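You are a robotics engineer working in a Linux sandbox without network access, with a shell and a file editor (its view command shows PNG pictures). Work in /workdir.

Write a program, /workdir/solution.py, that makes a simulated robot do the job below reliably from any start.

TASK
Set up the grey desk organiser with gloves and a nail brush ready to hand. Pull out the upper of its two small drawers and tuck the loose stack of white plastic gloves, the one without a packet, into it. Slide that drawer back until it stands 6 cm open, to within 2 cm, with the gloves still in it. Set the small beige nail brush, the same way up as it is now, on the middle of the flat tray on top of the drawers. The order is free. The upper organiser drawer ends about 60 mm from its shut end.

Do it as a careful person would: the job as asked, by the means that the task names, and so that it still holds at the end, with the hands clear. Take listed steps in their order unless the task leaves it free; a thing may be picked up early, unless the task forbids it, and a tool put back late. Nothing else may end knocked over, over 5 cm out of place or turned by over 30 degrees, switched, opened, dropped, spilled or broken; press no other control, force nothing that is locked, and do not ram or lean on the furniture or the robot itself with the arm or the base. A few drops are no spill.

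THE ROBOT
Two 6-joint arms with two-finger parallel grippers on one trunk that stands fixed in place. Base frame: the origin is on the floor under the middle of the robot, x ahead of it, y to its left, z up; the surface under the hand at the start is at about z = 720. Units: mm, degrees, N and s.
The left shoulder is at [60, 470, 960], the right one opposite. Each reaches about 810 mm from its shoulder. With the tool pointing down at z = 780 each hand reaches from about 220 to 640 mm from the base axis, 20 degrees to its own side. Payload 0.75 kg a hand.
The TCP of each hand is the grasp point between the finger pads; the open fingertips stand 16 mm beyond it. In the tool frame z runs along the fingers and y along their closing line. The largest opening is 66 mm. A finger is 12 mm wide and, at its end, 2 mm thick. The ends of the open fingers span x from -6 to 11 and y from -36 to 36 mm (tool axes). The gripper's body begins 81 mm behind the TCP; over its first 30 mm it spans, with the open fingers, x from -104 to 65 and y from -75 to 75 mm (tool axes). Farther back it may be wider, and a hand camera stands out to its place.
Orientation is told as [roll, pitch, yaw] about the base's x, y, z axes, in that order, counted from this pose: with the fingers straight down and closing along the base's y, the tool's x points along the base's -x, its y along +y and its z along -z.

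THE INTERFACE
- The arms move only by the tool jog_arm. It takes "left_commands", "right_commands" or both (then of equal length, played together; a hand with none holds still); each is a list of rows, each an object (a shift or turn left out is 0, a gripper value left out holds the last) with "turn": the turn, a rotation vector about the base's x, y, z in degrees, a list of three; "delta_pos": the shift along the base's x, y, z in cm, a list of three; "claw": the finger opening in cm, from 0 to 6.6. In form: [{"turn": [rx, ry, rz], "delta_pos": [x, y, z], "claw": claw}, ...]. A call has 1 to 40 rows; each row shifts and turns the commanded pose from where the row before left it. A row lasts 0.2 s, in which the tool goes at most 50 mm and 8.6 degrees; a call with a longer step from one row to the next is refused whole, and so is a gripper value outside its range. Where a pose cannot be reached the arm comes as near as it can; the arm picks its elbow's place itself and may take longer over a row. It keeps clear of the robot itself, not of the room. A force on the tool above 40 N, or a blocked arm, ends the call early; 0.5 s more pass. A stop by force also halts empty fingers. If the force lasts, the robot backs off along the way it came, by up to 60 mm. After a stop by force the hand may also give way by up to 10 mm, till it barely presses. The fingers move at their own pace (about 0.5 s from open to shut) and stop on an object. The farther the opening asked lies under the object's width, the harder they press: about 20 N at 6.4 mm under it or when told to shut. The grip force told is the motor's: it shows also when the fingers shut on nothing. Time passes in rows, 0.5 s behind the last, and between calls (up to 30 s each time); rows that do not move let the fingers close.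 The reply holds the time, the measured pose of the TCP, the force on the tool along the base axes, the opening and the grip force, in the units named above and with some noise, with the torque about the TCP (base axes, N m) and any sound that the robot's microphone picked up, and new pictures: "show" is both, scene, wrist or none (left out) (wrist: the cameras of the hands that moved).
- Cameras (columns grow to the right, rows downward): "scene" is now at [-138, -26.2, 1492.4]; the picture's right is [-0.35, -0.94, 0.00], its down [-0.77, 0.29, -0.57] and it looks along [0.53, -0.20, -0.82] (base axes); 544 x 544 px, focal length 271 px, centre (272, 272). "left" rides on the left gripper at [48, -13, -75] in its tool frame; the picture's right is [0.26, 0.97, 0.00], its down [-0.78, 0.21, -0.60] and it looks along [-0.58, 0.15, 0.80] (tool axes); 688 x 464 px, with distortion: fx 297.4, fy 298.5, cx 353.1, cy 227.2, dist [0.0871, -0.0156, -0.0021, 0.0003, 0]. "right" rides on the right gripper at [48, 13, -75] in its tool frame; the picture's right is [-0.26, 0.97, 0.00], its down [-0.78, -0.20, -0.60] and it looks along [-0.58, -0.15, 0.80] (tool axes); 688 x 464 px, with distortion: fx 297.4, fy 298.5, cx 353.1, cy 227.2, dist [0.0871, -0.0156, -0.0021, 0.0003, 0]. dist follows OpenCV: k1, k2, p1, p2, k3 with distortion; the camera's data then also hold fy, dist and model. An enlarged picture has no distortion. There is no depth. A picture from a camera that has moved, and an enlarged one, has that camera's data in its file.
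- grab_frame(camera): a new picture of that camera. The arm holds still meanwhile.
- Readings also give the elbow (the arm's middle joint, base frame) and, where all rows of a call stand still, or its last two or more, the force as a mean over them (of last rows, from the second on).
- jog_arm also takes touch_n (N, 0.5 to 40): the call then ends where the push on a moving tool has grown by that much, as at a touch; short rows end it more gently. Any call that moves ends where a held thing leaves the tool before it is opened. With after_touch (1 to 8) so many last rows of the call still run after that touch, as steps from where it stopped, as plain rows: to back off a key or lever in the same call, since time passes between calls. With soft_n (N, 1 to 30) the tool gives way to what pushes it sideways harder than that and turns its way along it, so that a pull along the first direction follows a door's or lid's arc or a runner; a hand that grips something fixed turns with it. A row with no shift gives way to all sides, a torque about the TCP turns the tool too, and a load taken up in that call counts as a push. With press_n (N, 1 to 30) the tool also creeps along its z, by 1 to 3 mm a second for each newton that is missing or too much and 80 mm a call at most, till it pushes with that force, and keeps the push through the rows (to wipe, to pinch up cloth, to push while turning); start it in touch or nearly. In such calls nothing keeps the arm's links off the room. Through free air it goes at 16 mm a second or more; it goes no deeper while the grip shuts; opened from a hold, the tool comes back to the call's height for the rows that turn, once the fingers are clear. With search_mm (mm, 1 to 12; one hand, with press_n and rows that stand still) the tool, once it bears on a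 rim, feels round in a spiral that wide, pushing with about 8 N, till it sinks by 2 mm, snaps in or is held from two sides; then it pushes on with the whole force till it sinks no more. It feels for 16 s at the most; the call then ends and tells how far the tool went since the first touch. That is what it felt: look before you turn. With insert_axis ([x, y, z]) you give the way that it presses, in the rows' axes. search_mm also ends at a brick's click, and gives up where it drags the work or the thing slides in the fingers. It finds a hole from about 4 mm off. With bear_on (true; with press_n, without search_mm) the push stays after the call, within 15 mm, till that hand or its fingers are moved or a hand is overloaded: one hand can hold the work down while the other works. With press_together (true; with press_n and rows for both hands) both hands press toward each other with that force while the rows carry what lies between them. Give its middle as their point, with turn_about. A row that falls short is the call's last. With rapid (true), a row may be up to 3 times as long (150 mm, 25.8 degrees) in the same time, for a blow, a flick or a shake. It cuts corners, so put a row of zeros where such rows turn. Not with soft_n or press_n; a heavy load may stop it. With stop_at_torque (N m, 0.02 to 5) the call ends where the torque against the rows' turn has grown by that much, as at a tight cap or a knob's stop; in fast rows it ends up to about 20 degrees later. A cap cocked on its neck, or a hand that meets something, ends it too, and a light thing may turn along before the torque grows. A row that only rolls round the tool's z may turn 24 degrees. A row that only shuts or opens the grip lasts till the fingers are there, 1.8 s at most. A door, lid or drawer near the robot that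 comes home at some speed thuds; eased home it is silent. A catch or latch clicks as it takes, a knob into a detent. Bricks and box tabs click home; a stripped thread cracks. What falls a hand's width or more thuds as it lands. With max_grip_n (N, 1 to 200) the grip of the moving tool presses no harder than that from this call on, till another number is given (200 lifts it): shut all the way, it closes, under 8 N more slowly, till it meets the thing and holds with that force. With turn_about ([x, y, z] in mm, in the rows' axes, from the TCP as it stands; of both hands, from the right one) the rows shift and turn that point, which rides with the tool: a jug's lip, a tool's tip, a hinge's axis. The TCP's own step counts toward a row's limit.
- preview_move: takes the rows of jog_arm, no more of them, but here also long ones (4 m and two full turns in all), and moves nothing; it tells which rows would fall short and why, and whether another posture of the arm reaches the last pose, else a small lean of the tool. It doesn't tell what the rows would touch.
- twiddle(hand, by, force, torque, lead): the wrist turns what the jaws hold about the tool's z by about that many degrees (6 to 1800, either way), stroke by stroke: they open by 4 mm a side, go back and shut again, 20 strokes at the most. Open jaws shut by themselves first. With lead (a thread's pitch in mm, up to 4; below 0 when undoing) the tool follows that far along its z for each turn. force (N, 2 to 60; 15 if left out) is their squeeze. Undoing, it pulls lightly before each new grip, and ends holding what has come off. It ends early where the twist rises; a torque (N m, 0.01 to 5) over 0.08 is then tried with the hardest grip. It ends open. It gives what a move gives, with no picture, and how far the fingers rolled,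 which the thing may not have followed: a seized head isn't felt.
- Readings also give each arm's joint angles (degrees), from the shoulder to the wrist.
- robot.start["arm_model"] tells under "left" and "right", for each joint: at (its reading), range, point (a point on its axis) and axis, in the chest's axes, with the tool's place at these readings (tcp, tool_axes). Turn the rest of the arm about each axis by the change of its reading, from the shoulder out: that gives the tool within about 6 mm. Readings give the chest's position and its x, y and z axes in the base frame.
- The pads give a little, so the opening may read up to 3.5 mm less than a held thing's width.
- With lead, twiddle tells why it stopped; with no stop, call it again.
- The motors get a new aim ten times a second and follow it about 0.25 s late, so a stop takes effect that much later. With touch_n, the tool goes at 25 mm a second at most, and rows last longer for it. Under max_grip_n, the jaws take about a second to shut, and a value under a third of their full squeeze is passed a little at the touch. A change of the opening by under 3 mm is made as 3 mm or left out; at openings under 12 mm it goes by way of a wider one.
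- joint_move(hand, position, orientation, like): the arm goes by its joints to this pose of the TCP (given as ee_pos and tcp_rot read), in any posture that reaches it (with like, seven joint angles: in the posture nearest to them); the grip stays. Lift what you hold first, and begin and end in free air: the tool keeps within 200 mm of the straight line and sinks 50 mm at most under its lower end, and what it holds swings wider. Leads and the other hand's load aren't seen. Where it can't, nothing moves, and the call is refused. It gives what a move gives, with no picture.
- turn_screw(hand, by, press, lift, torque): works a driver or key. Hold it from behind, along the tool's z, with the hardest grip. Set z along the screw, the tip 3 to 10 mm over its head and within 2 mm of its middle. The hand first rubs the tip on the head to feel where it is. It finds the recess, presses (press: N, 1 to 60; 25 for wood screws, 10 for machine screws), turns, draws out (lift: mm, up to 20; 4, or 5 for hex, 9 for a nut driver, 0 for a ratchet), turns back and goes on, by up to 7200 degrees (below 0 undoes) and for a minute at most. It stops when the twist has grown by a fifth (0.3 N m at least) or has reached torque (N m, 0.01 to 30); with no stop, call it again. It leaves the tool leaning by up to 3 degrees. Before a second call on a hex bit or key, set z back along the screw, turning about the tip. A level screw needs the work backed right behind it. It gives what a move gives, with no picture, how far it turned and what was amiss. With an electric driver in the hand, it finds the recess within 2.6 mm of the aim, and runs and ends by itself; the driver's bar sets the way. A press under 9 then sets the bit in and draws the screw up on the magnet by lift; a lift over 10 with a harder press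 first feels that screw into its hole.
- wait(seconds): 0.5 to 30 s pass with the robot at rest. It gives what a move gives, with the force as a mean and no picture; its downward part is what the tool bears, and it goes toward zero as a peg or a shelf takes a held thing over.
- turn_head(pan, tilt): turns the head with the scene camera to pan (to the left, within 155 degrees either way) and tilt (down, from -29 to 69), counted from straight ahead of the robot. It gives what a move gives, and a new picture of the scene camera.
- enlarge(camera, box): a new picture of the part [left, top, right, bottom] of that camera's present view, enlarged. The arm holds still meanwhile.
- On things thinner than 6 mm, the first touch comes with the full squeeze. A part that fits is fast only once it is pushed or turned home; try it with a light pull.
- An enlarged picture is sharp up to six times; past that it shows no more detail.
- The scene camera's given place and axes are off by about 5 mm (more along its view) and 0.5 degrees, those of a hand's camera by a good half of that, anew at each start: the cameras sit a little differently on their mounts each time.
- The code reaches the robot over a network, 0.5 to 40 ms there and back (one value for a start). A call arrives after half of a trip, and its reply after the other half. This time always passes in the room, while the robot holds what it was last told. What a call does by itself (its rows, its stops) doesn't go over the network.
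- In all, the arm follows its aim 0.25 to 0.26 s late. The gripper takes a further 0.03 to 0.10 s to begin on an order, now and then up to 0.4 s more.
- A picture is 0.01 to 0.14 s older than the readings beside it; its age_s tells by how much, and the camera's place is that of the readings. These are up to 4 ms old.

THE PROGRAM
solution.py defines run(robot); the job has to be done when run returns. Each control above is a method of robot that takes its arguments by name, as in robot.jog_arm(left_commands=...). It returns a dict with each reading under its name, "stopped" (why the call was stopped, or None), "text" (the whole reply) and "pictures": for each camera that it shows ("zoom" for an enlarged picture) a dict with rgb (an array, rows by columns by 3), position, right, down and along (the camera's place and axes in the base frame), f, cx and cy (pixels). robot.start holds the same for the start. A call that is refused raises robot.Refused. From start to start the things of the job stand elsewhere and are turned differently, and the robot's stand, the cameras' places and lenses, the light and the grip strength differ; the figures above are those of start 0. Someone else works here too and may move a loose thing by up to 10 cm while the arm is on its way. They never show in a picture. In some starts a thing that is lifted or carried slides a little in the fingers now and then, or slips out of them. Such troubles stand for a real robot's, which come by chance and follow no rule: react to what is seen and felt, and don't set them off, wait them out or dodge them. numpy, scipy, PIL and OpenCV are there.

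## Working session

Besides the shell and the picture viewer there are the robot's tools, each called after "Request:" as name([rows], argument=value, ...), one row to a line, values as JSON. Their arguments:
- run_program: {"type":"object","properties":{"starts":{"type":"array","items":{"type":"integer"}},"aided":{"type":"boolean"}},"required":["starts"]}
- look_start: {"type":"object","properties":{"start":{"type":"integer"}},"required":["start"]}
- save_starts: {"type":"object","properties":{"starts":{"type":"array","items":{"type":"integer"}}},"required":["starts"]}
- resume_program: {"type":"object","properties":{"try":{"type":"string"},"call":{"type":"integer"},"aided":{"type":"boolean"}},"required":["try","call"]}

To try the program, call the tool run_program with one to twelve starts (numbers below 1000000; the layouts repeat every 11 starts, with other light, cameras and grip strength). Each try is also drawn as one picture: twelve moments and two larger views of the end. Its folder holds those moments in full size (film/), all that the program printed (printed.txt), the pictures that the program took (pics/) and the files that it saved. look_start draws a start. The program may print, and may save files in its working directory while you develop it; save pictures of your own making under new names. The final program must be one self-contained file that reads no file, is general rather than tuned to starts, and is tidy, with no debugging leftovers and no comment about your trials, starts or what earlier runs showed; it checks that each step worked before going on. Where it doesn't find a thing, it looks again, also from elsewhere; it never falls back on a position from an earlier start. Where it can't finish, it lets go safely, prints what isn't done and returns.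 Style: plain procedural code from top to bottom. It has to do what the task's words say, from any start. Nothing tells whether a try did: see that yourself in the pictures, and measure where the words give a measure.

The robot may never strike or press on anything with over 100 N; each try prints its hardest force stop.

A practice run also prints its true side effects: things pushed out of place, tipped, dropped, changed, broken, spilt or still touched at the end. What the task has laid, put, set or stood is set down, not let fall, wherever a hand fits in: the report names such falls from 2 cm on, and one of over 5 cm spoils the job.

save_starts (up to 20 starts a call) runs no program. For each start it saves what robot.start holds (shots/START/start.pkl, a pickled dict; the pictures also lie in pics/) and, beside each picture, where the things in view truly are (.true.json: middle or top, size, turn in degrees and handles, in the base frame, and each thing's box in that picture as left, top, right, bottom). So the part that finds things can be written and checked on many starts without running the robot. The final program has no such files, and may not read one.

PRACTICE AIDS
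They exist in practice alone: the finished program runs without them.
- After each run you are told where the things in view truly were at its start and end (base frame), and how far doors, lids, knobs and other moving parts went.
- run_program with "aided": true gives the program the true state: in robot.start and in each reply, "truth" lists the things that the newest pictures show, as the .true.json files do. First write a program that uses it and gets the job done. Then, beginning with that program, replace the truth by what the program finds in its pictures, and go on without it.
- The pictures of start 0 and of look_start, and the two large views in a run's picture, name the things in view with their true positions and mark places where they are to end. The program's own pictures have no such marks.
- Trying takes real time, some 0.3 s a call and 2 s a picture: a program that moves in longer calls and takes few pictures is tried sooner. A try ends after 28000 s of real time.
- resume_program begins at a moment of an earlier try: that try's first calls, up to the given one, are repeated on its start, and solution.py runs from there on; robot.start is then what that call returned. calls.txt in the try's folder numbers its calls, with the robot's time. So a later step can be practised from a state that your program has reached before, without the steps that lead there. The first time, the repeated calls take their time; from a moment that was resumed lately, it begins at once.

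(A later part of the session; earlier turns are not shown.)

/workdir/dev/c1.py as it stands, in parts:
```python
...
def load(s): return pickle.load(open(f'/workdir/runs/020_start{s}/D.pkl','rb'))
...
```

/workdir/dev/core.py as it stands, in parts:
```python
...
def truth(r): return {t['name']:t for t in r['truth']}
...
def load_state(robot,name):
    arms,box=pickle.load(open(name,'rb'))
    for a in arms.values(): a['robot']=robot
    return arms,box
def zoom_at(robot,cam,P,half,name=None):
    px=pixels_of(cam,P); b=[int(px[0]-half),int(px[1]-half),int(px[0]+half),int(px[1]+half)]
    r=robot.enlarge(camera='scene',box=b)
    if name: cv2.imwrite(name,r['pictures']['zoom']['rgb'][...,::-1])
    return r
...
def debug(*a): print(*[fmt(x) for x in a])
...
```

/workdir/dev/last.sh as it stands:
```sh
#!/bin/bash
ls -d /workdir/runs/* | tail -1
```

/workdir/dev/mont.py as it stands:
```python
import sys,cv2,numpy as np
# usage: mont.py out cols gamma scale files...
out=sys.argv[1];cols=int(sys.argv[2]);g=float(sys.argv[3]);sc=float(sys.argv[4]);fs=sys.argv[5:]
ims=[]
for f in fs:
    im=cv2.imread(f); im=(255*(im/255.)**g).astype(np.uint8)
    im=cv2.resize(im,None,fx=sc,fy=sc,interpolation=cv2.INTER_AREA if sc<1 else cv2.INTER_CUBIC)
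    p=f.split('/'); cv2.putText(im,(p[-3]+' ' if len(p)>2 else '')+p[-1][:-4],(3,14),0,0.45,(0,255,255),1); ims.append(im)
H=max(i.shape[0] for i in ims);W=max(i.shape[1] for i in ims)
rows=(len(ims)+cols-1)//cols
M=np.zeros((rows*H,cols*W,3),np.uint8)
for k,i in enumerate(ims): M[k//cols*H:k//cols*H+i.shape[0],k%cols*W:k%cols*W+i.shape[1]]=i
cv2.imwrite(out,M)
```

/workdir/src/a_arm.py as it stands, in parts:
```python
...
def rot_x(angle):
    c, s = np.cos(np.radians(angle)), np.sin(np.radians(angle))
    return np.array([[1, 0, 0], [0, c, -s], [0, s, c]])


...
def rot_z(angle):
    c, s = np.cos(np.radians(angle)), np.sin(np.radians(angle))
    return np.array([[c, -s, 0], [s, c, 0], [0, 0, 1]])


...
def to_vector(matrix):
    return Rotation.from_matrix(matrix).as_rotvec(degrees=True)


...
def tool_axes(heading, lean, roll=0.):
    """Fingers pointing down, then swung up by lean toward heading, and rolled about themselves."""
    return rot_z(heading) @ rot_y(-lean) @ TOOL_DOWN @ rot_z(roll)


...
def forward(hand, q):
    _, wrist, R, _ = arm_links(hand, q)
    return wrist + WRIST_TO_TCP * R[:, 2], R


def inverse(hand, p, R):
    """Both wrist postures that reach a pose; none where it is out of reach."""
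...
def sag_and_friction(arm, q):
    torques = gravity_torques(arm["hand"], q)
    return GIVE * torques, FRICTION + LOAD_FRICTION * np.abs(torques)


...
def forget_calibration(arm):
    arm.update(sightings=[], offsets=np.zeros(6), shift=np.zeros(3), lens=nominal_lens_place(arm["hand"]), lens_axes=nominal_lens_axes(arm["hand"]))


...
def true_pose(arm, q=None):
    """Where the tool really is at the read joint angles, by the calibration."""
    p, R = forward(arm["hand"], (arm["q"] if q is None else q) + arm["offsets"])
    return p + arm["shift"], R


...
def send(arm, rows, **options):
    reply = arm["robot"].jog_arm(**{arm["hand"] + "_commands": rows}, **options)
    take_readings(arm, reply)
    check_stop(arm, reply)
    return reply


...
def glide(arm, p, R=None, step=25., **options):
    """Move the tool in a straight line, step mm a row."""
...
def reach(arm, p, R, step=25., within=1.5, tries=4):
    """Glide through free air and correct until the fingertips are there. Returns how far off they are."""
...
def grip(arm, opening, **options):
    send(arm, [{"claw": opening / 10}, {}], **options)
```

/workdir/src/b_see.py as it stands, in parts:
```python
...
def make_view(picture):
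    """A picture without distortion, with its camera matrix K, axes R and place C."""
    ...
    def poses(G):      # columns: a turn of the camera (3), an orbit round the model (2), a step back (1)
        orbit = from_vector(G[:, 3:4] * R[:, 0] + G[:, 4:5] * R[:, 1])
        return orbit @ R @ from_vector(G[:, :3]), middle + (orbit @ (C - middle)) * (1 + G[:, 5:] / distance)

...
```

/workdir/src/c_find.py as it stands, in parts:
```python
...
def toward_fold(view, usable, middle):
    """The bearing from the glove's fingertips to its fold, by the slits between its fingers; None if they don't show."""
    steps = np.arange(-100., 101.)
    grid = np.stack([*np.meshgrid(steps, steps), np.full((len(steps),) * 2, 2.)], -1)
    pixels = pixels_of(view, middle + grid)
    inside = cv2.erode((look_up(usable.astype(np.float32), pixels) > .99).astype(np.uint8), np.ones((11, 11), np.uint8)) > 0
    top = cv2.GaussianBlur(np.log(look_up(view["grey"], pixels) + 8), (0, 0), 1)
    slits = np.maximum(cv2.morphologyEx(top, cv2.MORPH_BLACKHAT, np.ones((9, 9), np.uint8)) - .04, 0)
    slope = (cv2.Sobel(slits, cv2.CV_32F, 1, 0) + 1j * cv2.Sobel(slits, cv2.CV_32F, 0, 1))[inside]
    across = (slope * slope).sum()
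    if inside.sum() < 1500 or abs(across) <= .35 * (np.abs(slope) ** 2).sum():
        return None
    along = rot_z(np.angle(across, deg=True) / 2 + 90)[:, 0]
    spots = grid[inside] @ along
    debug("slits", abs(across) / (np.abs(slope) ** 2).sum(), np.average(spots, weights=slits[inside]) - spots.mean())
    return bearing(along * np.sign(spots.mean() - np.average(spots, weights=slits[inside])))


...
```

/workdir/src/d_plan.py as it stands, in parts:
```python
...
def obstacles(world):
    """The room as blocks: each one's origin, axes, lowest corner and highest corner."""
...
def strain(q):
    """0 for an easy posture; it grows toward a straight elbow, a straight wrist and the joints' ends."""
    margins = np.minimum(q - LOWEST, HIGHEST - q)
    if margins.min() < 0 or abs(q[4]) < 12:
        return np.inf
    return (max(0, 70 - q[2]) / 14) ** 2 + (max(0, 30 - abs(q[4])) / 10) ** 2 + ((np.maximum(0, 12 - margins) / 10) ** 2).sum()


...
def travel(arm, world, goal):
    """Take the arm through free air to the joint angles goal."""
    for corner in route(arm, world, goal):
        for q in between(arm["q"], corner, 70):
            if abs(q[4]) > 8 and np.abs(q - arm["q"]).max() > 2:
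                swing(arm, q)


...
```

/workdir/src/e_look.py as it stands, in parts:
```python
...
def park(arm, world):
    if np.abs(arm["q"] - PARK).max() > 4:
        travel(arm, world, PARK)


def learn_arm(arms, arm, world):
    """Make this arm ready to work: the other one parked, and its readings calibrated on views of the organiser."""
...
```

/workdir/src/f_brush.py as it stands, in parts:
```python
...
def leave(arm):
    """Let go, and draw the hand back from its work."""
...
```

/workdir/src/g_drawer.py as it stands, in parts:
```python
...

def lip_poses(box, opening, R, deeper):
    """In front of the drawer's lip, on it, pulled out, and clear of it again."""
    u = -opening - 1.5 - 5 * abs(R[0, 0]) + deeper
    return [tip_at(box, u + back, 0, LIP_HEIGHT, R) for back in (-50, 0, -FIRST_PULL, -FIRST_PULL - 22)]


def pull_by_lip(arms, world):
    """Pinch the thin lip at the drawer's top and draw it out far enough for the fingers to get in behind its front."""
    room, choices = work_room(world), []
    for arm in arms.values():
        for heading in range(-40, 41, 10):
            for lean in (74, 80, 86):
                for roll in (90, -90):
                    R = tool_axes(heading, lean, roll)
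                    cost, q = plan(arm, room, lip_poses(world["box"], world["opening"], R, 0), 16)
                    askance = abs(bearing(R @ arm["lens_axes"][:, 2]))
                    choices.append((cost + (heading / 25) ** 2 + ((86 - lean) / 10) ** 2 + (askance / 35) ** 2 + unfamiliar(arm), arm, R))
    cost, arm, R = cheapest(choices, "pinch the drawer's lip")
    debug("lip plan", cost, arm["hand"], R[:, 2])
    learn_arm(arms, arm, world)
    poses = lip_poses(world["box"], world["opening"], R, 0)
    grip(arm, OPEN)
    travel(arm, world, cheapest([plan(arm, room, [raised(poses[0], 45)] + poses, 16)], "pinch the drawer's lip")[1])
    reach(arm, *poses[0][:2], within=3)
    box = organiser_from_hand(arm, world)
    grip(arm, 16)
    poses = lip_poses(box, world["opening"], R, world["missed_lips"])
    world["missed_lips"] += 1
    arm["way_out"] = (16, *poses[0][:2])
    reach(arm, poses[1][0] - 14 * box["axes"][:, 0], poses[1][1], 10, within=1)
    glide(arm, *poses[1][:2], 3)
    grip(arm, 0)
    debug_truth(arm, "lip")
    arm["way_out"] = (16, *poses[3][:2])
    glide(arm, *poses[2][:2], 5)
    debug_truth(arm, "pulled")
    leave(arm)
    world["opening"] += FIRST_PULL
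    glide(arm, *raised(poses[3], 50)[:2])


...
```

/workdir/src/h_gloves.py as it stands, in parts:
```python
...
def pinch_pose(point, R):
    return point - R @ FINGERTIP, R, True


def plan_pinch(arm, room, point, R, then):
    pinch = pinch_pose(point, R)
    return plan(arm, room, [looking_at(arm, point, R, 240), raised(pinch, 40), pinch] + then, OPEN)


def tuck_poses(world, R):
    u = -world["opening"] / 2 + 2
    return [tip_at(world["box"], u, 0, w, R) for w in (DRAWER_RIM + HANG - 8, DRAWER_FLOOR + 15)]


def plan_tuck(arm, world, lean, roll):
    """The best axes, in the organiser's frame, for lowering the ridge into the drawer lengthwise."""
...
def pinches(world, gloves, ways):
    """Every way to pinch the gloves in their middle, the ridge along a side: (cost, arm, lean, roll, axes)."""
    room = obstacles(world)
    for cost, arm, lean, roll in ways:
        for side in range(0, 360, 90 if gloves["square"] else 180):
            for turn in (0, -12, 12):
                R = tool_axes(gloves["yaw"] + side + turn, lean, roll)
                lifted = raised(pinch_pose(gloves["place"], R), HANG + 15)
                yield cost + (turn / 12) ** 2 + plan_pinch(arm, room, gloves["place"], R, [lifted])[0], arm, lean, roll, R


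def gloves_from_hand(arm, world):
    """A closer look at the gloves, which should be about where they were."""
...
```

```bash
cd /workdir; python - <<'E'
s=open('src/c_find.py').read()
s=''.join(l for l in s.splitlines(True) if 'debug("slits"' not in l)
open('src/c_find.py','w').write(s)

s=open('src/g_drawer.py').read()
s=s.replace('''def lip_poses(box, opening, R, deeper):
    """In front of the drawer's lip, on it, pulled out, and clear of it again."""
    u = -opening - 1.5 - 5 * abs(R[0, 0]) + deeper
''','''def lip_poses(box, opening, R, deeper):
    """In front of the drawer's lip, on it, pulled out, and clear of it again."""
    u = -opening - 5 * abs(R[0, 0]) + deeper
''')
s=s.replace("for lean in (74, 80, 86):","for lean in (76, 82, 88):").replace("((86 - lean) / 10) ** 2","((88 - lean) / 7) ** 2")
s=s.replace('''    poses = lip_poses(box, world["opening"], R, world["missed_lips"])
    world["missed_lips"] += 1
    arm["way_out"] = (16, *poses[0][:2])
    reach(arm, poses[1][0] - 14 * box["axes"][:, 0], poses[1][1], 10, within=1)
    glide(arm, *poses[1][:2], 3)
    grip(arm, 0)
''','''    poses = lip_poses(box, world["opening"], R, world["missed_lips"])
    world["missed_lips"] += 1
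    arm["way_out"] = (16, *poses[0][:2])
    reach(arm, poses[1][0] - 16 * box["axes"][:, 0], poses[1][1], 10, within=1)
    glide(arm, poses[1][0] - 2 * box["axes"][:, 0], poses[1][1], 3)
    grip(arm, 7)
    glide(arm, poses[1][0] + box["axes"][:, 0], poses[1][1], 1)
    grip(arm, 0)
''')
open('src/g_drawer.py','w').write(s)

s=open('src/h_gloves.py').read()
s=s.replace('''        for side in range(0, 360, 90 if gloves["square"] else 180):
            for turn in (0, -12, 12):
                R = tool_axes(gloves["yaw"] + side + turn, lean, roll)
''','''        for side in (0, 180):
            for turn in (0, -12, 12):
                R = tool_axes((gloves["yaw"] if gloves["fold"] is None else gloves["fold"] + 90) + side + turn, lean, roll)
''')
open('src/h_gloves.py','w').write(s)
E
grep -n "grip force\|A change of the opening" /dev/null; cat > dev/pre.py <<'E'
import sys; sys.path.insert(0,'/workdir/dev')
import core, contextlib, traceback, pickle
class Stop(Exception): pass
def run(robot):
    def stop(arms,world,*a):
        pickle.dump(({h:{k:v for k,v in a.items() if k!='robot'} for h,a in arms.items()},world),open('state.pkl','wb')); raise Stop
    core.tuck_gloves=stop; core.brush_is_set=lambda w: True
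    with open('out.txt','w',buffering=1) as f, contextlib.redirect_stdout(f):
        try: core.run(robot)
        except Stop: pass
        except Exception: traceback.print_exc(file=f)
E
cp dev/pre.py solution.py
```

```text
(no output)
```

Request:
run_program(starts=[44], aided=true)

```text
start 44: the program ran to its end; ended at 109 s after 83 calls; force stops 0; side effects: none; picture: runs/021_start44/film.png
truly, at the start (base frame, mm): upper organiser drawer middle [545.0, -163.0, 789.0], slid to 0.0 (shut 0.0, open 145.0); loose stack of plastic gloves middle [279.0, -293.0, 723.0], its own corners [[222.0, -226.0, 722.0], [219.0, -359.0, 723.0], [359.0, -349.0, 723.0], [339.0, -218.0, 722.0]], 100% lying open; upper drawer top [546.0, -163.0, 778.0], turned -90.0 degrees; nail brush middle [415.0, 83.0, 737.0], turned 172.0 degrees; top tray of the organiser top [550.0, -163.0, 826.0], turned -90.0 degrees; desk organiser middle [550.0, -251.0, 776.0], turned -90.0 degrees; glue stick middle [650.0, -572.0, 768.0], turned -70.0 degrees; lower organiser drawer middle [545.0, -163.0, 739.0], slid to 0.0 (shut 0.0, open 145.0); pen middle [538.0, -615.0, 725.0], turned -84.0 degrees; pen middle [568.0, -610.0, 725.0], turned -94.0 degrees; marker pen middle [603.0, -620.0, 729.0], turned -87.0 degrees
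truly, at the end (base frame, mm): upper organiser drawer middle [410.0, -164.0, 789.0], slid to 137.3 (shut 0.0, open 145.0); loose stack of plastic gloves middle [279.0, -293.0, 723.0], its own corners [[222.0, -226.0, 722.0], [219.0, -359.0, 723.0], [359.0, -349.0, 723.0], [339.0, -218.0, 722.0]], 100% lying open; upper drawer top [411.0, -164.0, 778.0], turned -90.0 degrees; nail brush middle [415.0, 83.0, 737.0], turned 172.0 degrees; top tray of the organiser top [552.0, -164.0, 826.0], turned -90.0 degrees
truly, parts that move: upper organiser drawer slides from 0 (shut) to 145 (open) mm: 0 at the start, 0 to 137.3 on the way, 137.3 at the end; lower organiser drawer slides from 0 (shut) to 145 (open) mm: 0 at the start, 0 to 0.3 on the way, 0.3 at the end
```

```bash
cd /workdir; d=$(dev/last.sh); echo $d; cut -c1-200 $d/out.txt; tail -2 $d/calls.txt | cut -c1-150
```

```text
/workdir/runs/021_start44
WORLD [456.8,-162.6,720.] 0.29 op 0.00 brush ([-44.1,245.7,0.] 171.78 0.97) gloves ([290.4,-291.2,723.] 17412.83 94.48) False
    t 15.1 upper(0.00) nail ([415,83,737] 172.00 0) loose([279,-293,723] 726.00 [222,-226,722,219,-359,723,359,-349,723,339,-218,722])
lip plan 4.76 right [0.76,0.64,-0.14]
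fit 1 0.78 [7.6,4.3,-4.7] [-2.4,2.3,2.6]
calibrated right [0.35] [0.2,0.2,0.1,-1.7,2.7,-1.2] [8.6,5.3,-0.9] [-3.2,-1.5,4.2]
fit 2 0.80 [-0.5,-1.4,1.6] [0.45,-0.55,-0.31]
calibrated right [0.39,0.73] [0.4,-0.,-0.,-2.,2.9,-0.6] [8.9,4.7,-1.8] [-3.3,-1.6,4.9]
fit 3 0.78 [-0.4,-2.5,1.9] [0.92,0.46,0.35]
calibrated right [0.7,0.5,1.2] [0.9,-0.,0.,-2.,2.7,-0.] [10.6,0.8,-0.9] [-3.4,-1.8,4.8]
fit 4 0.75 [0.3,-0.8,-1.1] [-0.06,0.12,0.07]
calibrated right [0.8,0.4,1.2,0.5] [1.,-0.,0.,-2.,2.7,0.] [11.,0.4,-1.3] [-3.3,-1.8,4.8]
fit 5 0.82 [0.11,-0.13,-0.62] [-0.06,-0.1,0.35]
calibrated right [0.6,0.6,1.3,0.5,0.7] [1.,-0.1,0.,-2.,2.8,0.1] [11.2,-0.1,-1.9] [-3.3,-1.8,4.8]
Setback: it found no way there; nothing moved
WORLD [456.5,-162.3,720.] 0.22 op 0.00 brush ([-44.,245.2,0.] 172.25 0.96) gloves ([290.4,-291.2,723.] 17421.79 94.36) False
    t 53.7 upper(0.00) nail ([415,83,737] 172.00 0) loose([279,-293,723] 726.00 [222,-226,722,219,-359,723,359,-349,723,339,-218,722])
lip plan 4.58 right [0.91,-0.33,-0.24]
fit 6 0.81 [-0.3,3.1,0.9] [-0.06,0.09,-0.65]
lip tip [455.4,-163.7,818.8] w 2.70 F [-6.8,-7.3,5.5] q [62.,47.,100.,-86.,71.,55.]
    T desk ([552,-251,776] -90.00) upper(-0.00) nail ([415,83,737] 172.00 0) loose([279,-293,723] 726.00 [222,-226,722,219,-359,723,359,-349,723,339,-218,722])
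pulled tip [405.9,-164.7,818.8] w 2.70 F [6.7,12.3,-12.3] q [69.,45.,106.,-82.,75.,58.]
    T desk ([552,-252,776] -90.00) upper(48.20) nail ([415,83,737] 172.00 0) loose([279,-293,723] 726.00 [222,-226,722,219,-359,723,359,-349,723,339,-218,722])
WORLD [456.9,-163.2,720.] 0.20 op 48.00 brush ([-44.5,246.,0.] 172.24 0.96) gloves ([290.4,-291.1,723.] 17431.50 94.49) False
    t 84.4 upper(48.40) nail ([415,83,737] 172.00 0) loose([279,-293,723] 726.00 [222,-226,722,219,-359,723,359,-349,723,339,-218,722])
slide plan 0.56 right [0.,0.,-1.]
slid tip [331.9,-163.3,808.4] w 0.00 F [12.2,11.8,-4.5] q [48.,23.,106.,2.,48.,49.]
    T desk ([552,-252,776] -90.00) upper(136.60) nail ([415,83,737] 172.00 0) loose([279,-293,723] 726.00 [222,-226,722,219,-359,723,359,-349,723,339,-218,722])
WORLD [459.,-162.8,720.] -0.04 op 139.00 brush ([-47.6,245.4,0.] 172.23 0.97) gloves ([289.,-292.9,723.] 16974.45 93.98) False
    t 109.1 upper(137.30) nail ([415,83,737] 172.00 0) loose([279,-293,723] 726.00 [222,-226,722,219,-359,723,359,-349,723,339,-218,722])
81 108.0 s enlarge
82 109.1 s wait
```

```bash
cd /workdir; cp runs/021_start44/state.pkl dev/st44.pkl; cat > dev/exp.py <<'E'
import sys; sys.path.insert(0,'/workdir/dev')
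from core import *
import json, traceback
def G(arm,tag):
    r=arm['robot'].grab_frame(camera='scene'); T=truth(r); t=T.get('loose stack of plastic gloves'); p,R=true_pose(arm); tip=p+R@FINGERTIP
    if t: debug(tag,'w',arm['width'],'c',(t['centre']-tip).round(),'top',t['top_z'],'corners',(np.array(t['own_corners'])-tip).round().astype(int),t['lies_open'],'drawer',T.get('upper organiser drawer',{}).get('now'))
    return make_view(r['pictures']['scene'])
def run(robot):
  Q=json.load(open('/tmp/q.json')); e=Q.pop(0); json.dump(Q,open('/tmp/q.json','w'))
  with open('out.txt','w',buffering=1) as f, contextlib.redirect_stdout(f):
   try:
    print(e); arms,world=load_state(robot,'/workdir/dev/'+e.get('state','st44')+'.pkl'); arm=arms[e.get('hand','right')]
    learn_arm(arms,arm,world)
    g=world['gloves']; room=obstacles(world); lean=e.get('lean',0)
    R=tool_axes(g['fold']+90+e.get('turn',0),lean,e.get('roll',0))@rot_x(e.get('tilt',0))
    grip(arm,OPEN); travel(arm,world,plan_pinch(arm,room,g['place'],R,[])[1]); gl=gloves_from_hand(arm,world)
    point=gl['place']+rot_z(g['fold'])@[e.get('along',0),e.get('across',0),0]
    p=pinch_pose(point,R)[0]
    reach(arm,p+40*UP,R,within=4); 
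    if 'open' in e: grip(arm,e['open'])
    reach(arm,p+8*UP,R,10,within=2,tries=2)
    send(arm,[{}]*10,press_n=e.get('press',5),insert_axis=[0,0,-1])
    send(arm,[{"claw":0}]+[{}]*5,press_n=e.get('press',5),insert_axis=[0,0,-1])
    sc=G(arm,'pinched')
    arm["aim"] = forward(arm["hand"], arm["q"] + sag_and_friction(arm, arm["q"])[0]); arm["aim"] = arm["aim"][0] - 7 * UP, arm["aim"][1]
    arm.update(load=HANG); glide(arm,p+(HANG+15)*UP,R,10); G(arm,'lifted')
    zoom_at(robot,sc,point+70*UP,50,'a0.png')
    cost,q,R=plan_tuck(arm,world,lean,e.get('roll',0)); over,inside=tuck_poses(world,R); travel(arm,world,q); reach(arm,*over[:2],within=3); G(arm,'over')
    zoom_at(robot,sc,at(world['box'],-60,0,130),50,'a1.png')
    arm['way_out']=(30,*over[:2]); glide(arm,*inside[:2],8); leave(arm); park(arm,world); G(arm,'end')
    zoom_at(robot,sc,at(world['box'],-60,0,100),50,'a2.png')
   except Exception: traceback.print_exc(file=f)
E
cp dev/exp.py solution.py; echo '[{},{"along":20},{"along":42},{"press":10}]' > /tmp/q.json
```

```text
(no output)
```

Request:
resume_program(try="021_start44", call=82, aided=true)

```text
start 44: the program ran to its end; ended at 110 s after 1 calls; force stops 0; side effects: none; picture: runs/022_start44/film.png
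truly, at the start (base frame, mm): upper organiser drawer middle [545.0, -163.0, 789.0], slid to 0.0 (shut 0.0, open 145.0); loose stack of plastic gloves middle [279.0, -293.0, 723.0], its own corners [[222.0, -226.0, 722.0], [219.0, -359.0, 723.0], [359.0, -349.0, 723.0], [339.0, -218.0, 722.0]], 100% lying open; upper drawer top [546.0, -163.0, 778.0], turned -90.0 degrees; nail brush middle [415.0, 83.0, 737.0], turned 172.0 degrees; top tray of the organiser top [550.0, -163.0, 826.0], turned -90.0 degrees; desk organiser middle [550.0, -251.0, 776.0], turned -90.0 degrees; glue stick middle [650.0, -572.0, 768.0], turned -70.0 degrees; lower organiser drawer middle [545.0, -163.0, 739.0], slid to 0.0 (shut 0.0, open 145.0); pen middle [538.0, -615.0, 725.0], turned -84.0 degrees; pen middle [568.0, -610.0, 725.0], turned -94.0 degrees; marker pen middle [603.0, -620.0, 729.0], turned -87.0 degrees
truly, at the end (base frame, mm): upper organiser drawer middle [410.0, -163.0, 789.0], slid to 137.0 (shut 0.0, open 145.0); loose stack of plastic gloves middle [279.0, -293.0, 723.0], its own corners [[222.0, -226.0, 722.0], [219.0, -359.0, 723.0], [359.0, -349.0, 723.0], [339.0, -218.0, 722.0]], 100% lying open; upper drawer top [411.0, -163.0, 778.0], turned -90.0 degrees; nail brush middle [415.0, 83.0, 737.0], turned 172.0 degrees; top tray of the organiser top [552.0, -164.0, 826.0], turned -90.0 degrees
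truly, parts that move: upper organiser drawer slides from 0 (shut) to 145 (open) mm: 0 at the start, 0 to 137 on the way, 137 at the end; lower organiser drawer slides from 0 (shut) to 145 (open) mm: 0 at the start, 0 to 0.2 on the way, 0.2 at the end
```

```bash
cd /workdir; d=$(dev/last.sh); cut -c1-200 $d/out.txt; grep -n "joint_move" runs/021_start44/calls.txt | head -30 | tr '\n' ';'; ls runs/021_start44
```

```text
{}
Traceback (most recent call last):
  File "solution.py", line 16, in run
    grip(arm,OPEN); travel(arm,world,plan_pinch(arm,room,g['place'],R,[])[1]); gl=gloves_from_hand(arm,world)
                    ~~~~~~^^^^^^^^^^^^^^^^^^^^^^^^^^^^^^^^^^^^^^^^^^^^^^^^^^^
  File "/workdir/src/d_plan.py", line 122, in travel
    for corner in route(arm, world, goal):
                  ~~~~~^^^^^^^^^^^^^^^^^^
  File "/workdir/src/d_plan.py", line 104, in route
    wanted = min(35., *(clearance(arm, q, room, arm["width"], load=arm["load"]) - 2 for q in (start, goal)))
  File "/workdir/src/d_plan.py", line 104, in <genexpr>
    wanted = min(35., *(clearance(arm, q, room, arm["width"], load=arm["load"]) - 2 for q in (start, goal)))
                        ~~~~~~~~~^^^^^^^^^^^^^^^^^^^^^^^^^^^^^^^^^^^^^^^^^^^^^^
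  File "/workdir/src/d_plan.py", line 45, in clearance
    balls = arm_balls(arm["hand"], q + arm["offsets"], width)
                                   ~~^~~~~~~~~~~~~~~~
TypeError: unsupported operand type(s) for +: 'NoneType' and 'float'
1:1 1.4 s joint_move;2:2 2.8 s joint_move;3:3 4.2 s joint_move;4:4 5.6 s joint_move;5:5 7.0 s joint_move;12:12 18.8 s joint_move;15:15 22.5 s joint_move;16:16 23.7 s joint_move;19:19 27.7 s joint_move;22:22 32.1 s joint_move;25:25 36.3 s joint_move;26:26 37.8 s joint_move;30:30 42.8 s joint_move;31:31 44.7 s joint_move;32:32 46.6 s joint_move;33:33 48.5 s joint_move;40:40 56.6 s joint_move;41:41 58.0 s joint_move;42:42 59.3 s joint_move;58:58 76.9 s joint_move;59:59 78.3 s joint_move;60:60 79.6 s joint_move;67:67 87.9 s joint_move;68:68 89.4 s joint_move;76:76 102.1 s joint_move;77:77 103.7 s joint_move;calls.txt
film
film.png
fit01.png
fit02.png
fit03.png
fit04.png
fit05.png
fit06.png
out.txt
pics
printed.txt
solution.py
state.pkl
```

```bash
cd /workdir; python - <<'E'
s=open('dev/exp.py').read()
s=s.replace("""    R=tool_axes(g['fold']+90+e.get('turn',0),lean,e.get('roll',0))@rot_x(e.get('tilt',0))
""","""    R=min((tool_axes(g['fold']+s+e.get('turn',0),lean,e.get('roll',0))@rot_x(e.get('tilt',0)) for s in (90,-90)),key=lambda R:plan_pinch(arm,room,g['place'],R,[])[0]); debug(R[:,0],plan_pinch(arm,room,g['place'],R,[]))
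""")
open('dev/exp.py','w').write(s)
E
cp dev/exp.py solution.py; echo '[{},{"along":20},{"along":42},{"press":10}]' > /tmp/q.json; cat > /tmp/t.py <<'E'
import sys; sys.path.insert(0,'/workdir/dev')
from core import *
arms,world=load_state(None,'/workdir/dev/st44.pkl'); arm=arms['right']; g=world['gloves']; room=obstacles(world)
for s in (90,-90):
  for t in (0,-12,12):
    R=tool_axes(g['fold']+s+t,0); debug(s,t,plan_pinch(arm,room,g['place'],R,[]))
E
python /tmp/t.py
```

```text
90 0 (inf None)
90 -12 (3.80 [46.2,-5.5,133.9,2.,48.8,58.])
90 12 (3.14 [44.3,-8.1,136.8,2.,48.6,32.1])
-90 0 (3.60 [31.9,1.5,125.4,2.,50.3,-148.2])
-90 -12 (4.31 [30.9,0.4,126.9,2.,50.,-137.2])
-90 12 (1.83 [33.1,2.5,124.2,2.,50.6,-159.])
```

Request:
resume_program(try="021_start44", call=82, aided=true)

```text
start 44: the program ran to its end; ended at 140 s after 27 calls; force stops 0; side effects: none; picture: runs/023_start44/film.png
truly, at the start (base frame, mm): upper organiser drawer middle [545.0, -163.0, 789.0], slid to 0.0 (shut 0.0, open 145.0); loose stack of plastic gloves middle [279.0, -293.0, 723.0], its own corners [[222.0, -226.0, 722.0], [219.0, -359.0, 723.0], [359.0, -349.0, 723.0], [339.0, -218.0, 722.0]], 100% lying open; upper drawer top [546.0, -163.0, 778.0], turned -90.0 degrees; nail brush middle [415.0, 83.0, 737.0], turned 172.0 degrees; top tray of the organiser top [550.0, -163.0, 826.0], turned -90.0 degrees; desk organiser middle [550.0, -251.0, 776.0], turned -90.0 degrees; glue stick middle [650.0, -572.0, 768.0], turned -70.0 degrees; lower organiser drawer middle [545.0, -163.0, 739.0], slid to 0.0 (shut 0.0, open 145.0); pen middle [538.0, -615.0, 725.0], turned -84.0 degrees; pen middle [568.0, -610.0, 725.0], turned -94.0 degrees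; marker pen middle [603.0, -620.0, 729.0], turned -87.0 degrees
truly, at the end (base frame, mm): upper organiser drawer middle [410.0, -163.0, 789.0], slid to 137.0 (shut 0.0, open 145.0); loose stack of plastic gloves middle [279.0, -293.0, 723.0], its own corners [[222.0, -226.0, 722.0], [219.0, -359.0, 723.0], [359.0, -349.0, 723.0], [339.0, -218.0, 722.0]], 100% lying open; upper drawer top [411.0, -163.0, 778.0], turned -90.0 degrees; nail brush middle [415.0, 83.0, 737.0], turned 172.0 degrees; top tray of the organiser top [552.0, -164.0, 826.0], turned -90.0 degrees
truly, parts that move: upper organiser drawer slides from 0 (shut) to 145 (open) mm: 0 at the start, 0 to 137 on the way, 137 at the end; lower organiser drawer slides from 0 (shut) to 145 (open) mm: 0 at the start, 0 to 0.2 on the way, 0.2 at the end
```

Request:
resume_program(try="021_start44", call=82, aided=true)

```text
start 44: the program ran to its end; ended at 139 s after 26 calls; force stops 0; side effects: none; picture: runs/024_start44/film.png
truly, at the start (base frame, mm): upper organiser drawer middle [545.0, -163.0, 789.0], slid to 0.0 (shut 0.0, open 145.0); loose stack of plastic gloves middle [279.0, -293.0, 723.0], its own corners [[222.0, -226.0, 722.0], [219.0, -359.0, 723.0], [359.0, -349.0, 723.0], [339.0, -218.0, 722.0]], 100% lying open; upper drawer top [546.0, -163.0, 778.0], turned -90.0 degrees; nail brush middle [415.0, 83.0, 737.0], turned 172.0 degrees; top tray of the organiser top [550.0, -163.0, 826.0], turned -90.0 degrees; desk organiser middle [550.0, -251.0, 776.0], turned -90.0 degrees; glue stick middle [650.0, -572.0, 768.0], turned -70.0 degrees; lower organiser drawer middle [545.0, -163.0, 739.0], slid to 0.0 (shut 0.0, open 145.0); pen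 middle [538.0, -615.0, 725.0], turned -84.0 degrees; pen middle [568.0, -610.0, 725.0], turned -94.0 degrees; marker pen middle [603.0, -620.0, 729.0], turned -87.0 degrees
truly, at the end (base frame, mm): upper organiser drawer middle [410.0, -163.0, 789.0], slid to 137.0 (shut 0.0, open 145.0); loose stack of plastic gloves middle [279.0, -293.0, 723.0], its own corners [[222.0, -226.0, 722.0], [219.0, -359.0, 723.0], [359.0, -349.0, 723.0], [339.0, -218.0, 722.0]], 100% lying open; upper drawer top [411.0, -163.0, 778.0], turned -90.0 degrees; nail brush middle [415.0, 83.0, 737.0], turned 172.0 degrees; top tray of the organiser top [552.0, -164.0, 826.0], turned -90.0 degrees
truly, parts that move: upper organiser drawer slides from 0 (shut) to 145 (open) mm: 0 at the start, 0 to 137 on the way, 137 at the end; lower organiser drawer slides from 0 (shut) to 145 (open) mm: 0 at the start, 0 to 0.2 on the way, 0.2 at the end
```

Request:
resume_program(try="021_start44", call=82, aided=true)

```text
start 44: the program ran to its end; ended at 140 s after 27 calls; force stops 0; side effects: none; picture: runs/025_start44/film.png
truly, at the start (base frame, mm): upper organiser drawer middle [545.0, -163.0, 789.0], slid to 0.0 (shut 0.0, open 145.0); loose stack of plastic gloves middle [279.0, -293.0, 723.0], its own corners [[222.0, -226.0, 722.0], [219.0, -359.0, 723.0], [359.0, -349.0, 723.0], [339.0, -218.0, 722.0]], 100% lying open; upper drawer top [546.0, -163.0, 778.0], turned -90.0 degrees; nail brush middle [415.0, 83.0, 737.0], turned 172.0 degrees; top tray of the organiser top [550.0, -163.0, 826.0], turned -90.0 degrees; desk organiser middle [550.0, -251.0, 776.0], turned -90.0 degrees; glue stick middle [650.0, -572.0, 768.0], turned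 -70.0 degrees; lower organiser drawer middle [545.0, -163.0, 739.0], slid to 0.0 (shut 0.0, open 145.0); pen middle [538.0, -615.0, 725.0], turned -84.0 degrees; pen middle [568.0, -610.0, 725.0], turned -94.0 degrees; marker pen middle [603.0, -620.0, 729.0], turned -87.0 degrees
truly, at the end (base frame, mm): upper organiser drawer middle [410.0, -163.0, 789.0], slid to 137.0 (shut 0.0, open 145.0); loose stack of plastic gloves middle [279.0, -293.0, 723.0], its own corners [[222.0, -226.0, 722.0], [219.0, -359.0, 723.0], [359.0, -349.0, 723.0], [339.0, -218.0, 722.0]], 100% lying open; upper drawer top [411.0, -163.0, 778.0], turned -90.0 degrees; nail brush middle [415.0, 83.0, 737.0], turned 172.0 degrees; top tray of the organiser top [552.0, -164.0, 826.0], turned -90.0 degrees
truly, parts that move: upper organiser drawer slides from 0 (shut) to 145 (open) mm: 0 at the start, 0 to 137 on the way, 137 at the end; lower organiser drawer slides from 0 (shut) to 145 (open) mm: 0 at the start, 0 to 0.2 on the way, 0.2 at the end
```

```bash
cd /workdir; D=$(ls -d runs/* | tail -3); for d in $D; do cut -c1-200 $d/out.txt; done; python dev/mont.py /tmp/m.png 3 0.9 0.6 $(for d in $D; do ls $d/a?.png; done)
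```

```text
{}
[1.,0.02,0.] (3.60 [31.9,1.5,125.4,2.,50.3,-148.2])
gloves from hand ([285.3,-290.5,723.] 19522.60 4.15 0.97) [289.,-292.9,723.]
pinched w 0.00 c [-7.,-4.,-5.] top 726.00 corners [-64,63,-6,-67,-70,-5,73,-60,-5,53,71,-6] 1.00 drawer 137.00
lifted w 0.00 c [-6.,-2.,-122.] top 726.00 corners [-63,65,-123,-66,-68,-122,74,-58,-122,54,73,-123] 1.00 drawer 137.00
over w 0.00 c [-112.,-130.,-194.] top 726.00 corners [-169,-63,-195,-172,-196,-194,-32,-186,-194,-52,-55,-195] 1.00 drawer 137.00
end w 30.10 c [71.,188.,-478.] top 726.00 corners [14,255,-479,11,122,-478,151,132,-478,131,263,-479] 1.00 drawer 137.00
{'along': 20}
[1.,0.02,0.] (3.60 [31.9,1.5,125.4,2.,50.3,-148.2])
gloves from hand ([285.5,-290.5,723.] 19507.03 4.29 0.97) [289.,-292.9,723.]
pinched w 0.00 c [-4.,18.,-6.] top 726.00 corners [-61,85,-7,-64,-48,-6,76,-38,-6,56,93,-7] 1.00 drawer 137.00
lifted w 0.00 c [-3.,19.,-121.] top 726.00 corners [-60,86,-122,-63,-47,-121,77,-37,-121,57,94,-122] 1.00 drawer 137.00
over w 0.00 c [-113.,-131.,-195.] top 726.00 corners [-170,-64,-196,-173,-197,-195,-33,-187,-195,-53,-56,-196] 1.00 drawer 137.00
end w 30.10 c [72.,188.,-477.] top 726.00 corners [15,255,-478,12,122,-477,152,132,-477,132,263,-478] 1.00 drawer 137.00
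{'along': 42}
[1.,0.02,0.] (3.60 [31.9,1.5,125.4,2.,50.3,-148.2])
gloves from hand ([285.5,-290.5,723.] 19507.03 4.29 0.97) [289.,-292.9,723.]
pinched w 0.00 c [-8.,38.,-6.] top 726.00 corners [-65,105,-7,-68,-28,-6,72,-18,-6,52,113,-7] 1.00 drawer 137.00
lifted w 0.00 c [-7.,41.,-122.] top 726.00 corners [-64,108,-123,-67,-25,-122,73,-15,-122,53,116,-123] 1.00 drawer 137.00
over w 0.00 c [-113.,-129.,-193.] top 726.00 corners [-170,-62,-194,-173,-195,-193,-33,-185,-193,-53,-54,-194] 1.00 drawer 137.00
end w 30.10 c [71.,188.,-478.] top 726.00 corners [14,255,-479,11,122,-478,151,132,-478,131,263,-479] 1.00 drawer 137.00
```

View /tmp/m.png

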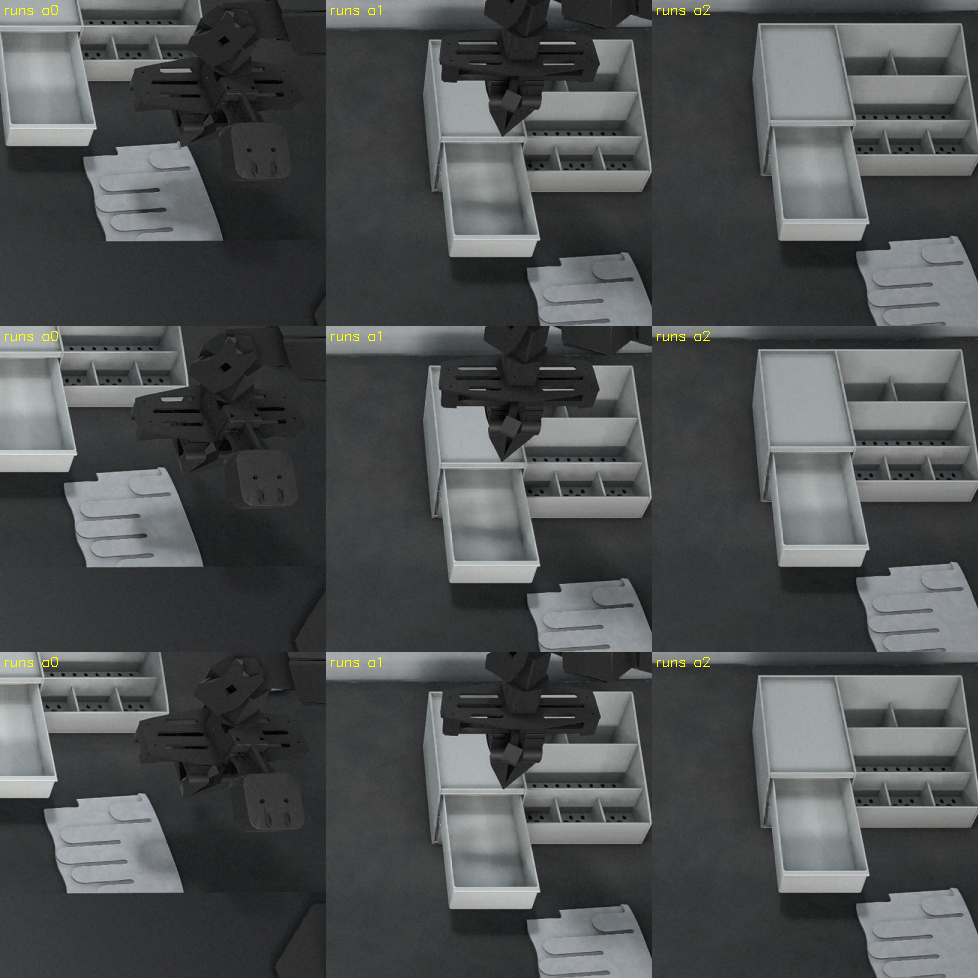

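```bash
cd /workdir; python - <<'E'
s=open('dev/exp.py').read()
s=s.replace("""    send(arm,[{}]*10,press_n=e.get('press',5),insert_axis=[0,0,-1])
    send(arm,[{"claw":0}]+[{}]*5,press_n=e.get('press',5),insert_axis=[0,0,-1])
    sc=G(arm,'pinched')
    arm["aim"] = forward(arm["hand"], arm["q"] + sag_and_friction(arm, arm["q"])[0]); arm["aim"] = arm["aim"][0] - 7 * UP, arm["aim"][1]
""","""    glide(arm,p+5*UP,R,2)
    def T(): p,R=true_pose(arm); return p+R@FINGERTIP
    debug(T(),arm['force'])
    for k in range(e.get('steps',6)):
        send(arm,[{'delta_pos':[0,0,-.2]},{},{}]); arm['aim']=(arm['aim'][0]-2*UP,arm['aim'][1]); debug(k,T(),arm['force'])
    grip(arm,0); debug(T(),arm['force'])
    sc=G(arm,'pinched')
    assert arm['width']>1
""")
open('dev/exp.py','w').write(s)
E
cp dev/exp.py solution.py; echo '[{},{"along":20},{"along":42},{"press":10}]' > /tmp/q.json
```

```text
(no output)
```

Request:
resume_program(try="021_start44", call=82, aided=true)

```text
start 44: the program ran to its end; ended at 126 s after 16 calls; force stops 0; side effects: none; picture: runs/026_start44/film.png
truly, at the start (base frame, mm): upper organiser drawer middle [545.0, -163.0, 789.0], slid to 0.0 (shut 0.0, open 145.0); loose stack of plastic gloves middle [279.0, -293.0, 723.0], its own corners [[222.0, -226.0, 722.0], [219.0, -359.0, 723.0], [359.0, -349.0, 723.0], [339.0, -218.0, 722.0]], 100% lying open; upper drawer top [546.0, -163.0, 778.0], turned -90.0 degrees; nail brush middle [415.0, 83.0, 737.0], turned 172.0 degrees; top tray of the organiser top [550.0, -163.0, 826.0], turned -90.0 degrees; desk organiser middle [550.0, -251.0, 776.0], turned -90.0 degrees; glue stick middle [650.0, -572.0, 768.0], turned -70.0 degrees; lower organiser drawer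 middle [545.0, -163.0, 739.0], slid to 0.0 (shut 0.0, open 145.0); pen middle [538.0, -615.0, 725.0], turned -84.0 degrees; pen middle [568.0, -610.0, 725.0], turned -94.0 degrees; marker pen middle [603.0, -620.0, 729.0], turned -87.0 degrees
truly, at the end (base frame, mm): upper organiser drawer middle [410.0, -163.0, 789.0], slid to 137.0 (shut 0.0, open 145.0); loose stack of plastic gloves middle [279.0, -293.0, 723.0], its own corners [[222.0, -226.0, 722.0], [219.0, -359.0, 723.0], [359.0, -349.0, 723.0], [339.0, -218.0, 722.0]], 100% lying open; upper drawer top [411.0, -163.0, 778.0], turned -90.0 degrees; nail brush middle [415.0, 83.0, 737.0], turned 172.0 degrees; top tray of the organiser top [552.0, -164.0, 826.0], turned -90.0 degrees; desk organiser middle [552.0, -252.0, 776.0], turned -90.0 degrees; lower organiser drawer middle [547.0, -164.0, 739.0], slid to 0.2 (shut 0.0, open 145.0); pen middle [538.0, -615.0, 725.0], turned -84.0 degrees; pen middle [568.0, -610.0, 725.0], turned -94.0 degrees
truly, parts that move: upper organiser drawer slides from 0 (shut) to 145 (open) mm: 0 at the start, 0 to 137 on the way, 137 at the end; lower organiser drawer slides from 0 (shut) to 145 (open) mm: 0 at the start, 0 to 0.2 on the way, 0.2 at the end
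```

```bash
cd /workdir; D=$(ls -d runs/* | tail -1); for d in $D; do cut -c1-200 $d/out.txt; done; python dev/mont.py /tmp/m.png 3 0.9 0.7 $(for d in $D; do ls $d/a?.png; done)
```

```text
{}
[1.,0.02,0.] (3.60 [31.9,1.5,125.4,2.,50.3,-148.2])
gloves from hand ([285.3,-290.5,723.] 19522.60 4.15 0.97) [289.,-292.9,723.]
[284.9,-289.6,729.4] [-6.8,-4.1,7.4]
0 [285.2,-289.2,729.5] [-6.3,-5.1,6.8]
1 [285.5,-289.2,729.4] [-5.,-4.7,6.9]
2 [285.6,-289.1,729.2] [-5.,-3.2,7.5]
3 [285.9,-288.9,729.2] [-3.9,-3.6,7.]
4 [286.2,-288.5,729.] [-3.7,-2.9,6.8]
5 [286.4,-288.4,728.9] [-3.5,-2.5,6.9]
[286.9,-287.6,728.8] [-2.4,-0.7,7.5]
pinched w 0.00 c [-8.,-5.,-6.] top 726.00 corners [-65,62,-7,-68,-71,-6,72,-61,-6,52,70,-7] 1.00 drawer 137.00
Traceback (most recent call last):
  File "solution.py", line 29, in run
    assert arm['width']>1
           ^^^^^^^^^^^^^^
AssertionErrorls: cannot access 'runs/026_start44/a?.png': No such file or directory
Traceback (most recent call last):
  File "/workdir/dev/mont.py", line 9, in <module>
    H=max(i.shape[0] for i in ims);W=max(i.shape[1] for i in ims)
ValueError: max() iterable argument is empty
```

View /tmp/m.png

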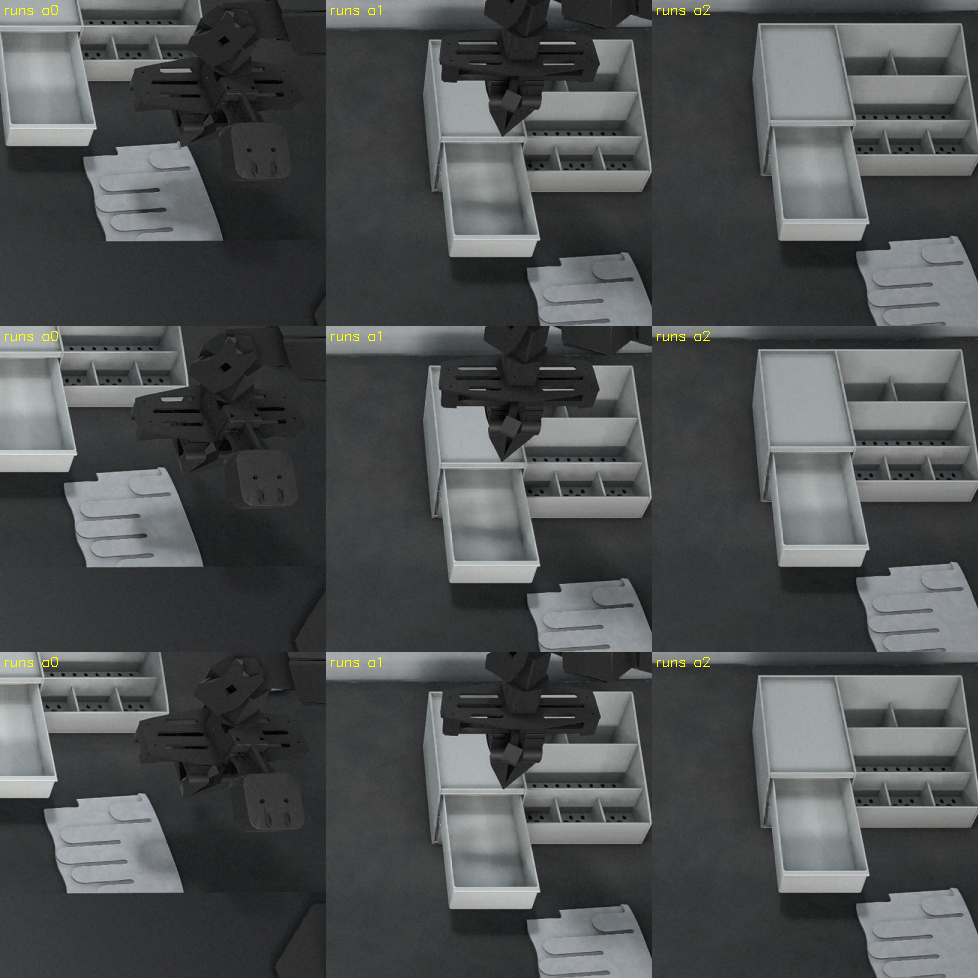

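```bash
cd /workdir; cat > solution.py <<'E'
import sys; sys.path.insert(0,'/workdir/dev')
from core import *
import traceback,re
def run(robot):
  with open('out.txt','w',buffering=1) as f, contextlib.redirect_stdout(f):
   try:
    arms,world=load_state(robot,'/workdir/dev/st44.pkl'); arm=arms['right']; forget_calibration(arm); world['opening']=0; out=[]
    n=0
    for lean,roll,headings in ((0,0,range(0,360,45)),(25,0,(90,135,180,225)),(25,180,(90,135,180,225)),(45,0,(135,180)),(45,180,(135,180))):
      for h in headings:
        R=tool_axes(h,lean,roll); y=-330
        Q=[q for q in inverse('right',np.array([330,y,930.]),R) if np.isfinite(strain(q))]
        if not Q: continue
        q=min(Q,key=strain)
        try: travel(arm,world,q)
        except Exception as e: print(h,lean,roll,'skip',e); continue
        for x in (300,270,240,210,180):
            p=np.array([x,y,730.]); p0,R0=arm['aim']
            rows=[{'delta_pos':((np.array([x,y,880.])-p0)/10).tolist(),'turn':to_vector(R@R0.T).tolist()}]+[{'delta_pos':[0,0,-.5]}]*32
            r=robot.preview_move(right_commands=rows); out.append((h,lean,roll,x,y,q,r['text']))
            if n<5: print(x,r['text'][:700]); n+=1
    pickle.dump(out,open('P.pkl','wb'))
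   except Exception: traceback.print_exc(file=f)
E
```

```text
(no output)
```

Request:
resume_program(try="021_start44", call=82)

```text
start 44: the program ran to its end; ended at 164 s after 137 calls; force stops 0; side effects: none; picture: runs/027_start44/film.png
truly, at the start (base frame, mm): upper organiser drawer middle [545.0, -163.0, 789.0], slid to 0.0 (shut 0.0, open 145.0); loose stack of plastic gloves middle [279.0, -293.0, 723.0], its own corners [[222.0, -226.0, 722.0], [219.0, -359.0, 723.0], [359.0, -349.0, 723.0], [339.0, -218.0, 722.0]], 100% lying open; upper drawer top [546.0, -163.0, 778.0], turned -90.0 degrees; nail brush middle [415.0, 83.0, 737.0], turned 172.0 degrees; top tray of the organiser top [550.0, -163.0, 826.0], turned -90.0 degrees; desk organiser middle [550.0, -251.0, 776.0], turned -90.0 degrees; glue stick middle [650.0, -572.0, 768.0], turned -70.0 degrees; lower organiser drawer middle [545.0, -163.0, 739.0], slid to 0.0 (shut 0.0, open 145.0); pen middle [538.0, -615.0, 725.0], turned -84.0 degrees; pen middle [568.0, -610.0, 725.0], turned -94.0 degrees; marker pen middle [603.0, -620.0, 729.0], turned -87.0 degrees
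truly, at the end (base frame, mm): upper organiser drawer middle [410.0, -163.0, 789.0], slid to 137.0 (shut 0.0, open 145.0); loose stack of plastic gloves middle [279.0, -293.0, 723.0], its own corners [[222.0, -226.0, 722.0], [219.0, -359.0, 723.0], [359.0, -349.0, 723.0], [339.0, -218.0, 722.0]], 100% lying open; upper drawer top [411.0, -163.0, 778.0], turned -90.0 degrees; nail brush middle [415.0, 83.0, 737.0], turned 172.0 degrees; top tray of the organiser top [552.0, -164.0, 826.0], turned -90.0 degrees; desk organiser middle [552.0, -252.0, 776.0], turned -90.0 degrees; lower organiser drawer middle [547.0, -164.0, 739.0], slid to 0.2 (shut 0.0, open 145.0); pen middle [538.0, -615.0, 725.0], turned -84.0 degrees; pen middle [568.0, -610.0, 725.0], turned -94.0 degrees; glue stick middle [650.0, -572.0, 768.0], turned -70.0 degrees; marker pen middle [603.0, -620.0, 729.0], turned -87.0 degrees
truly, parts that move: upper organiser drawer slides from 0 (shut) to 145 (open) mm: 0 at the start, 0 to 137 on the way, 137 at the end; lower organiser drawer slides from 0 (shut) to 145 (open) mm: 0 at the start, 0 to 0.2 on the way, 0.2 at the end
```

```bash
cd /workdir; cut -c1-500 $(dev/last.sh)/out.txt
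```

```text
300 every row is in reach
270 every row is in reach
240 right hand would fall short: row 27, 28, 29, 30, 31, 32, 33 (row 27: the arm would meet the robot's body; short by 5.0 mm and 0.0 degrees; no clear posture reaches the last pose from here; it does with the tool turned by [-11.0, 11.0, 0.0] degrees about the base axes)
210 right hand would fall short: row 25, 26, 27, 28, 29, 30, 31, 32, 33 (row 25: the arm would meet the robot's body; short by 6.0 mm and 0.0 degrees; no clear posture reaches the last pose from here; it does with the tool turned by [-21.0, 21.0, 0.0] degrees about the base axes)
180 right hand would fall short: row 7, 8, 9, 10, 11, 12, 13, 14, 15, 16, 17, 18, 19, 20, 21, 22, 23, 24, 25, 26, 27, 28, 29, 30, 31, 32, 33 (row 7: the arm would meet the robot's body; short by 4.0 mm and 0.0 degrees; no clear posture reaches the last pose from here)
```

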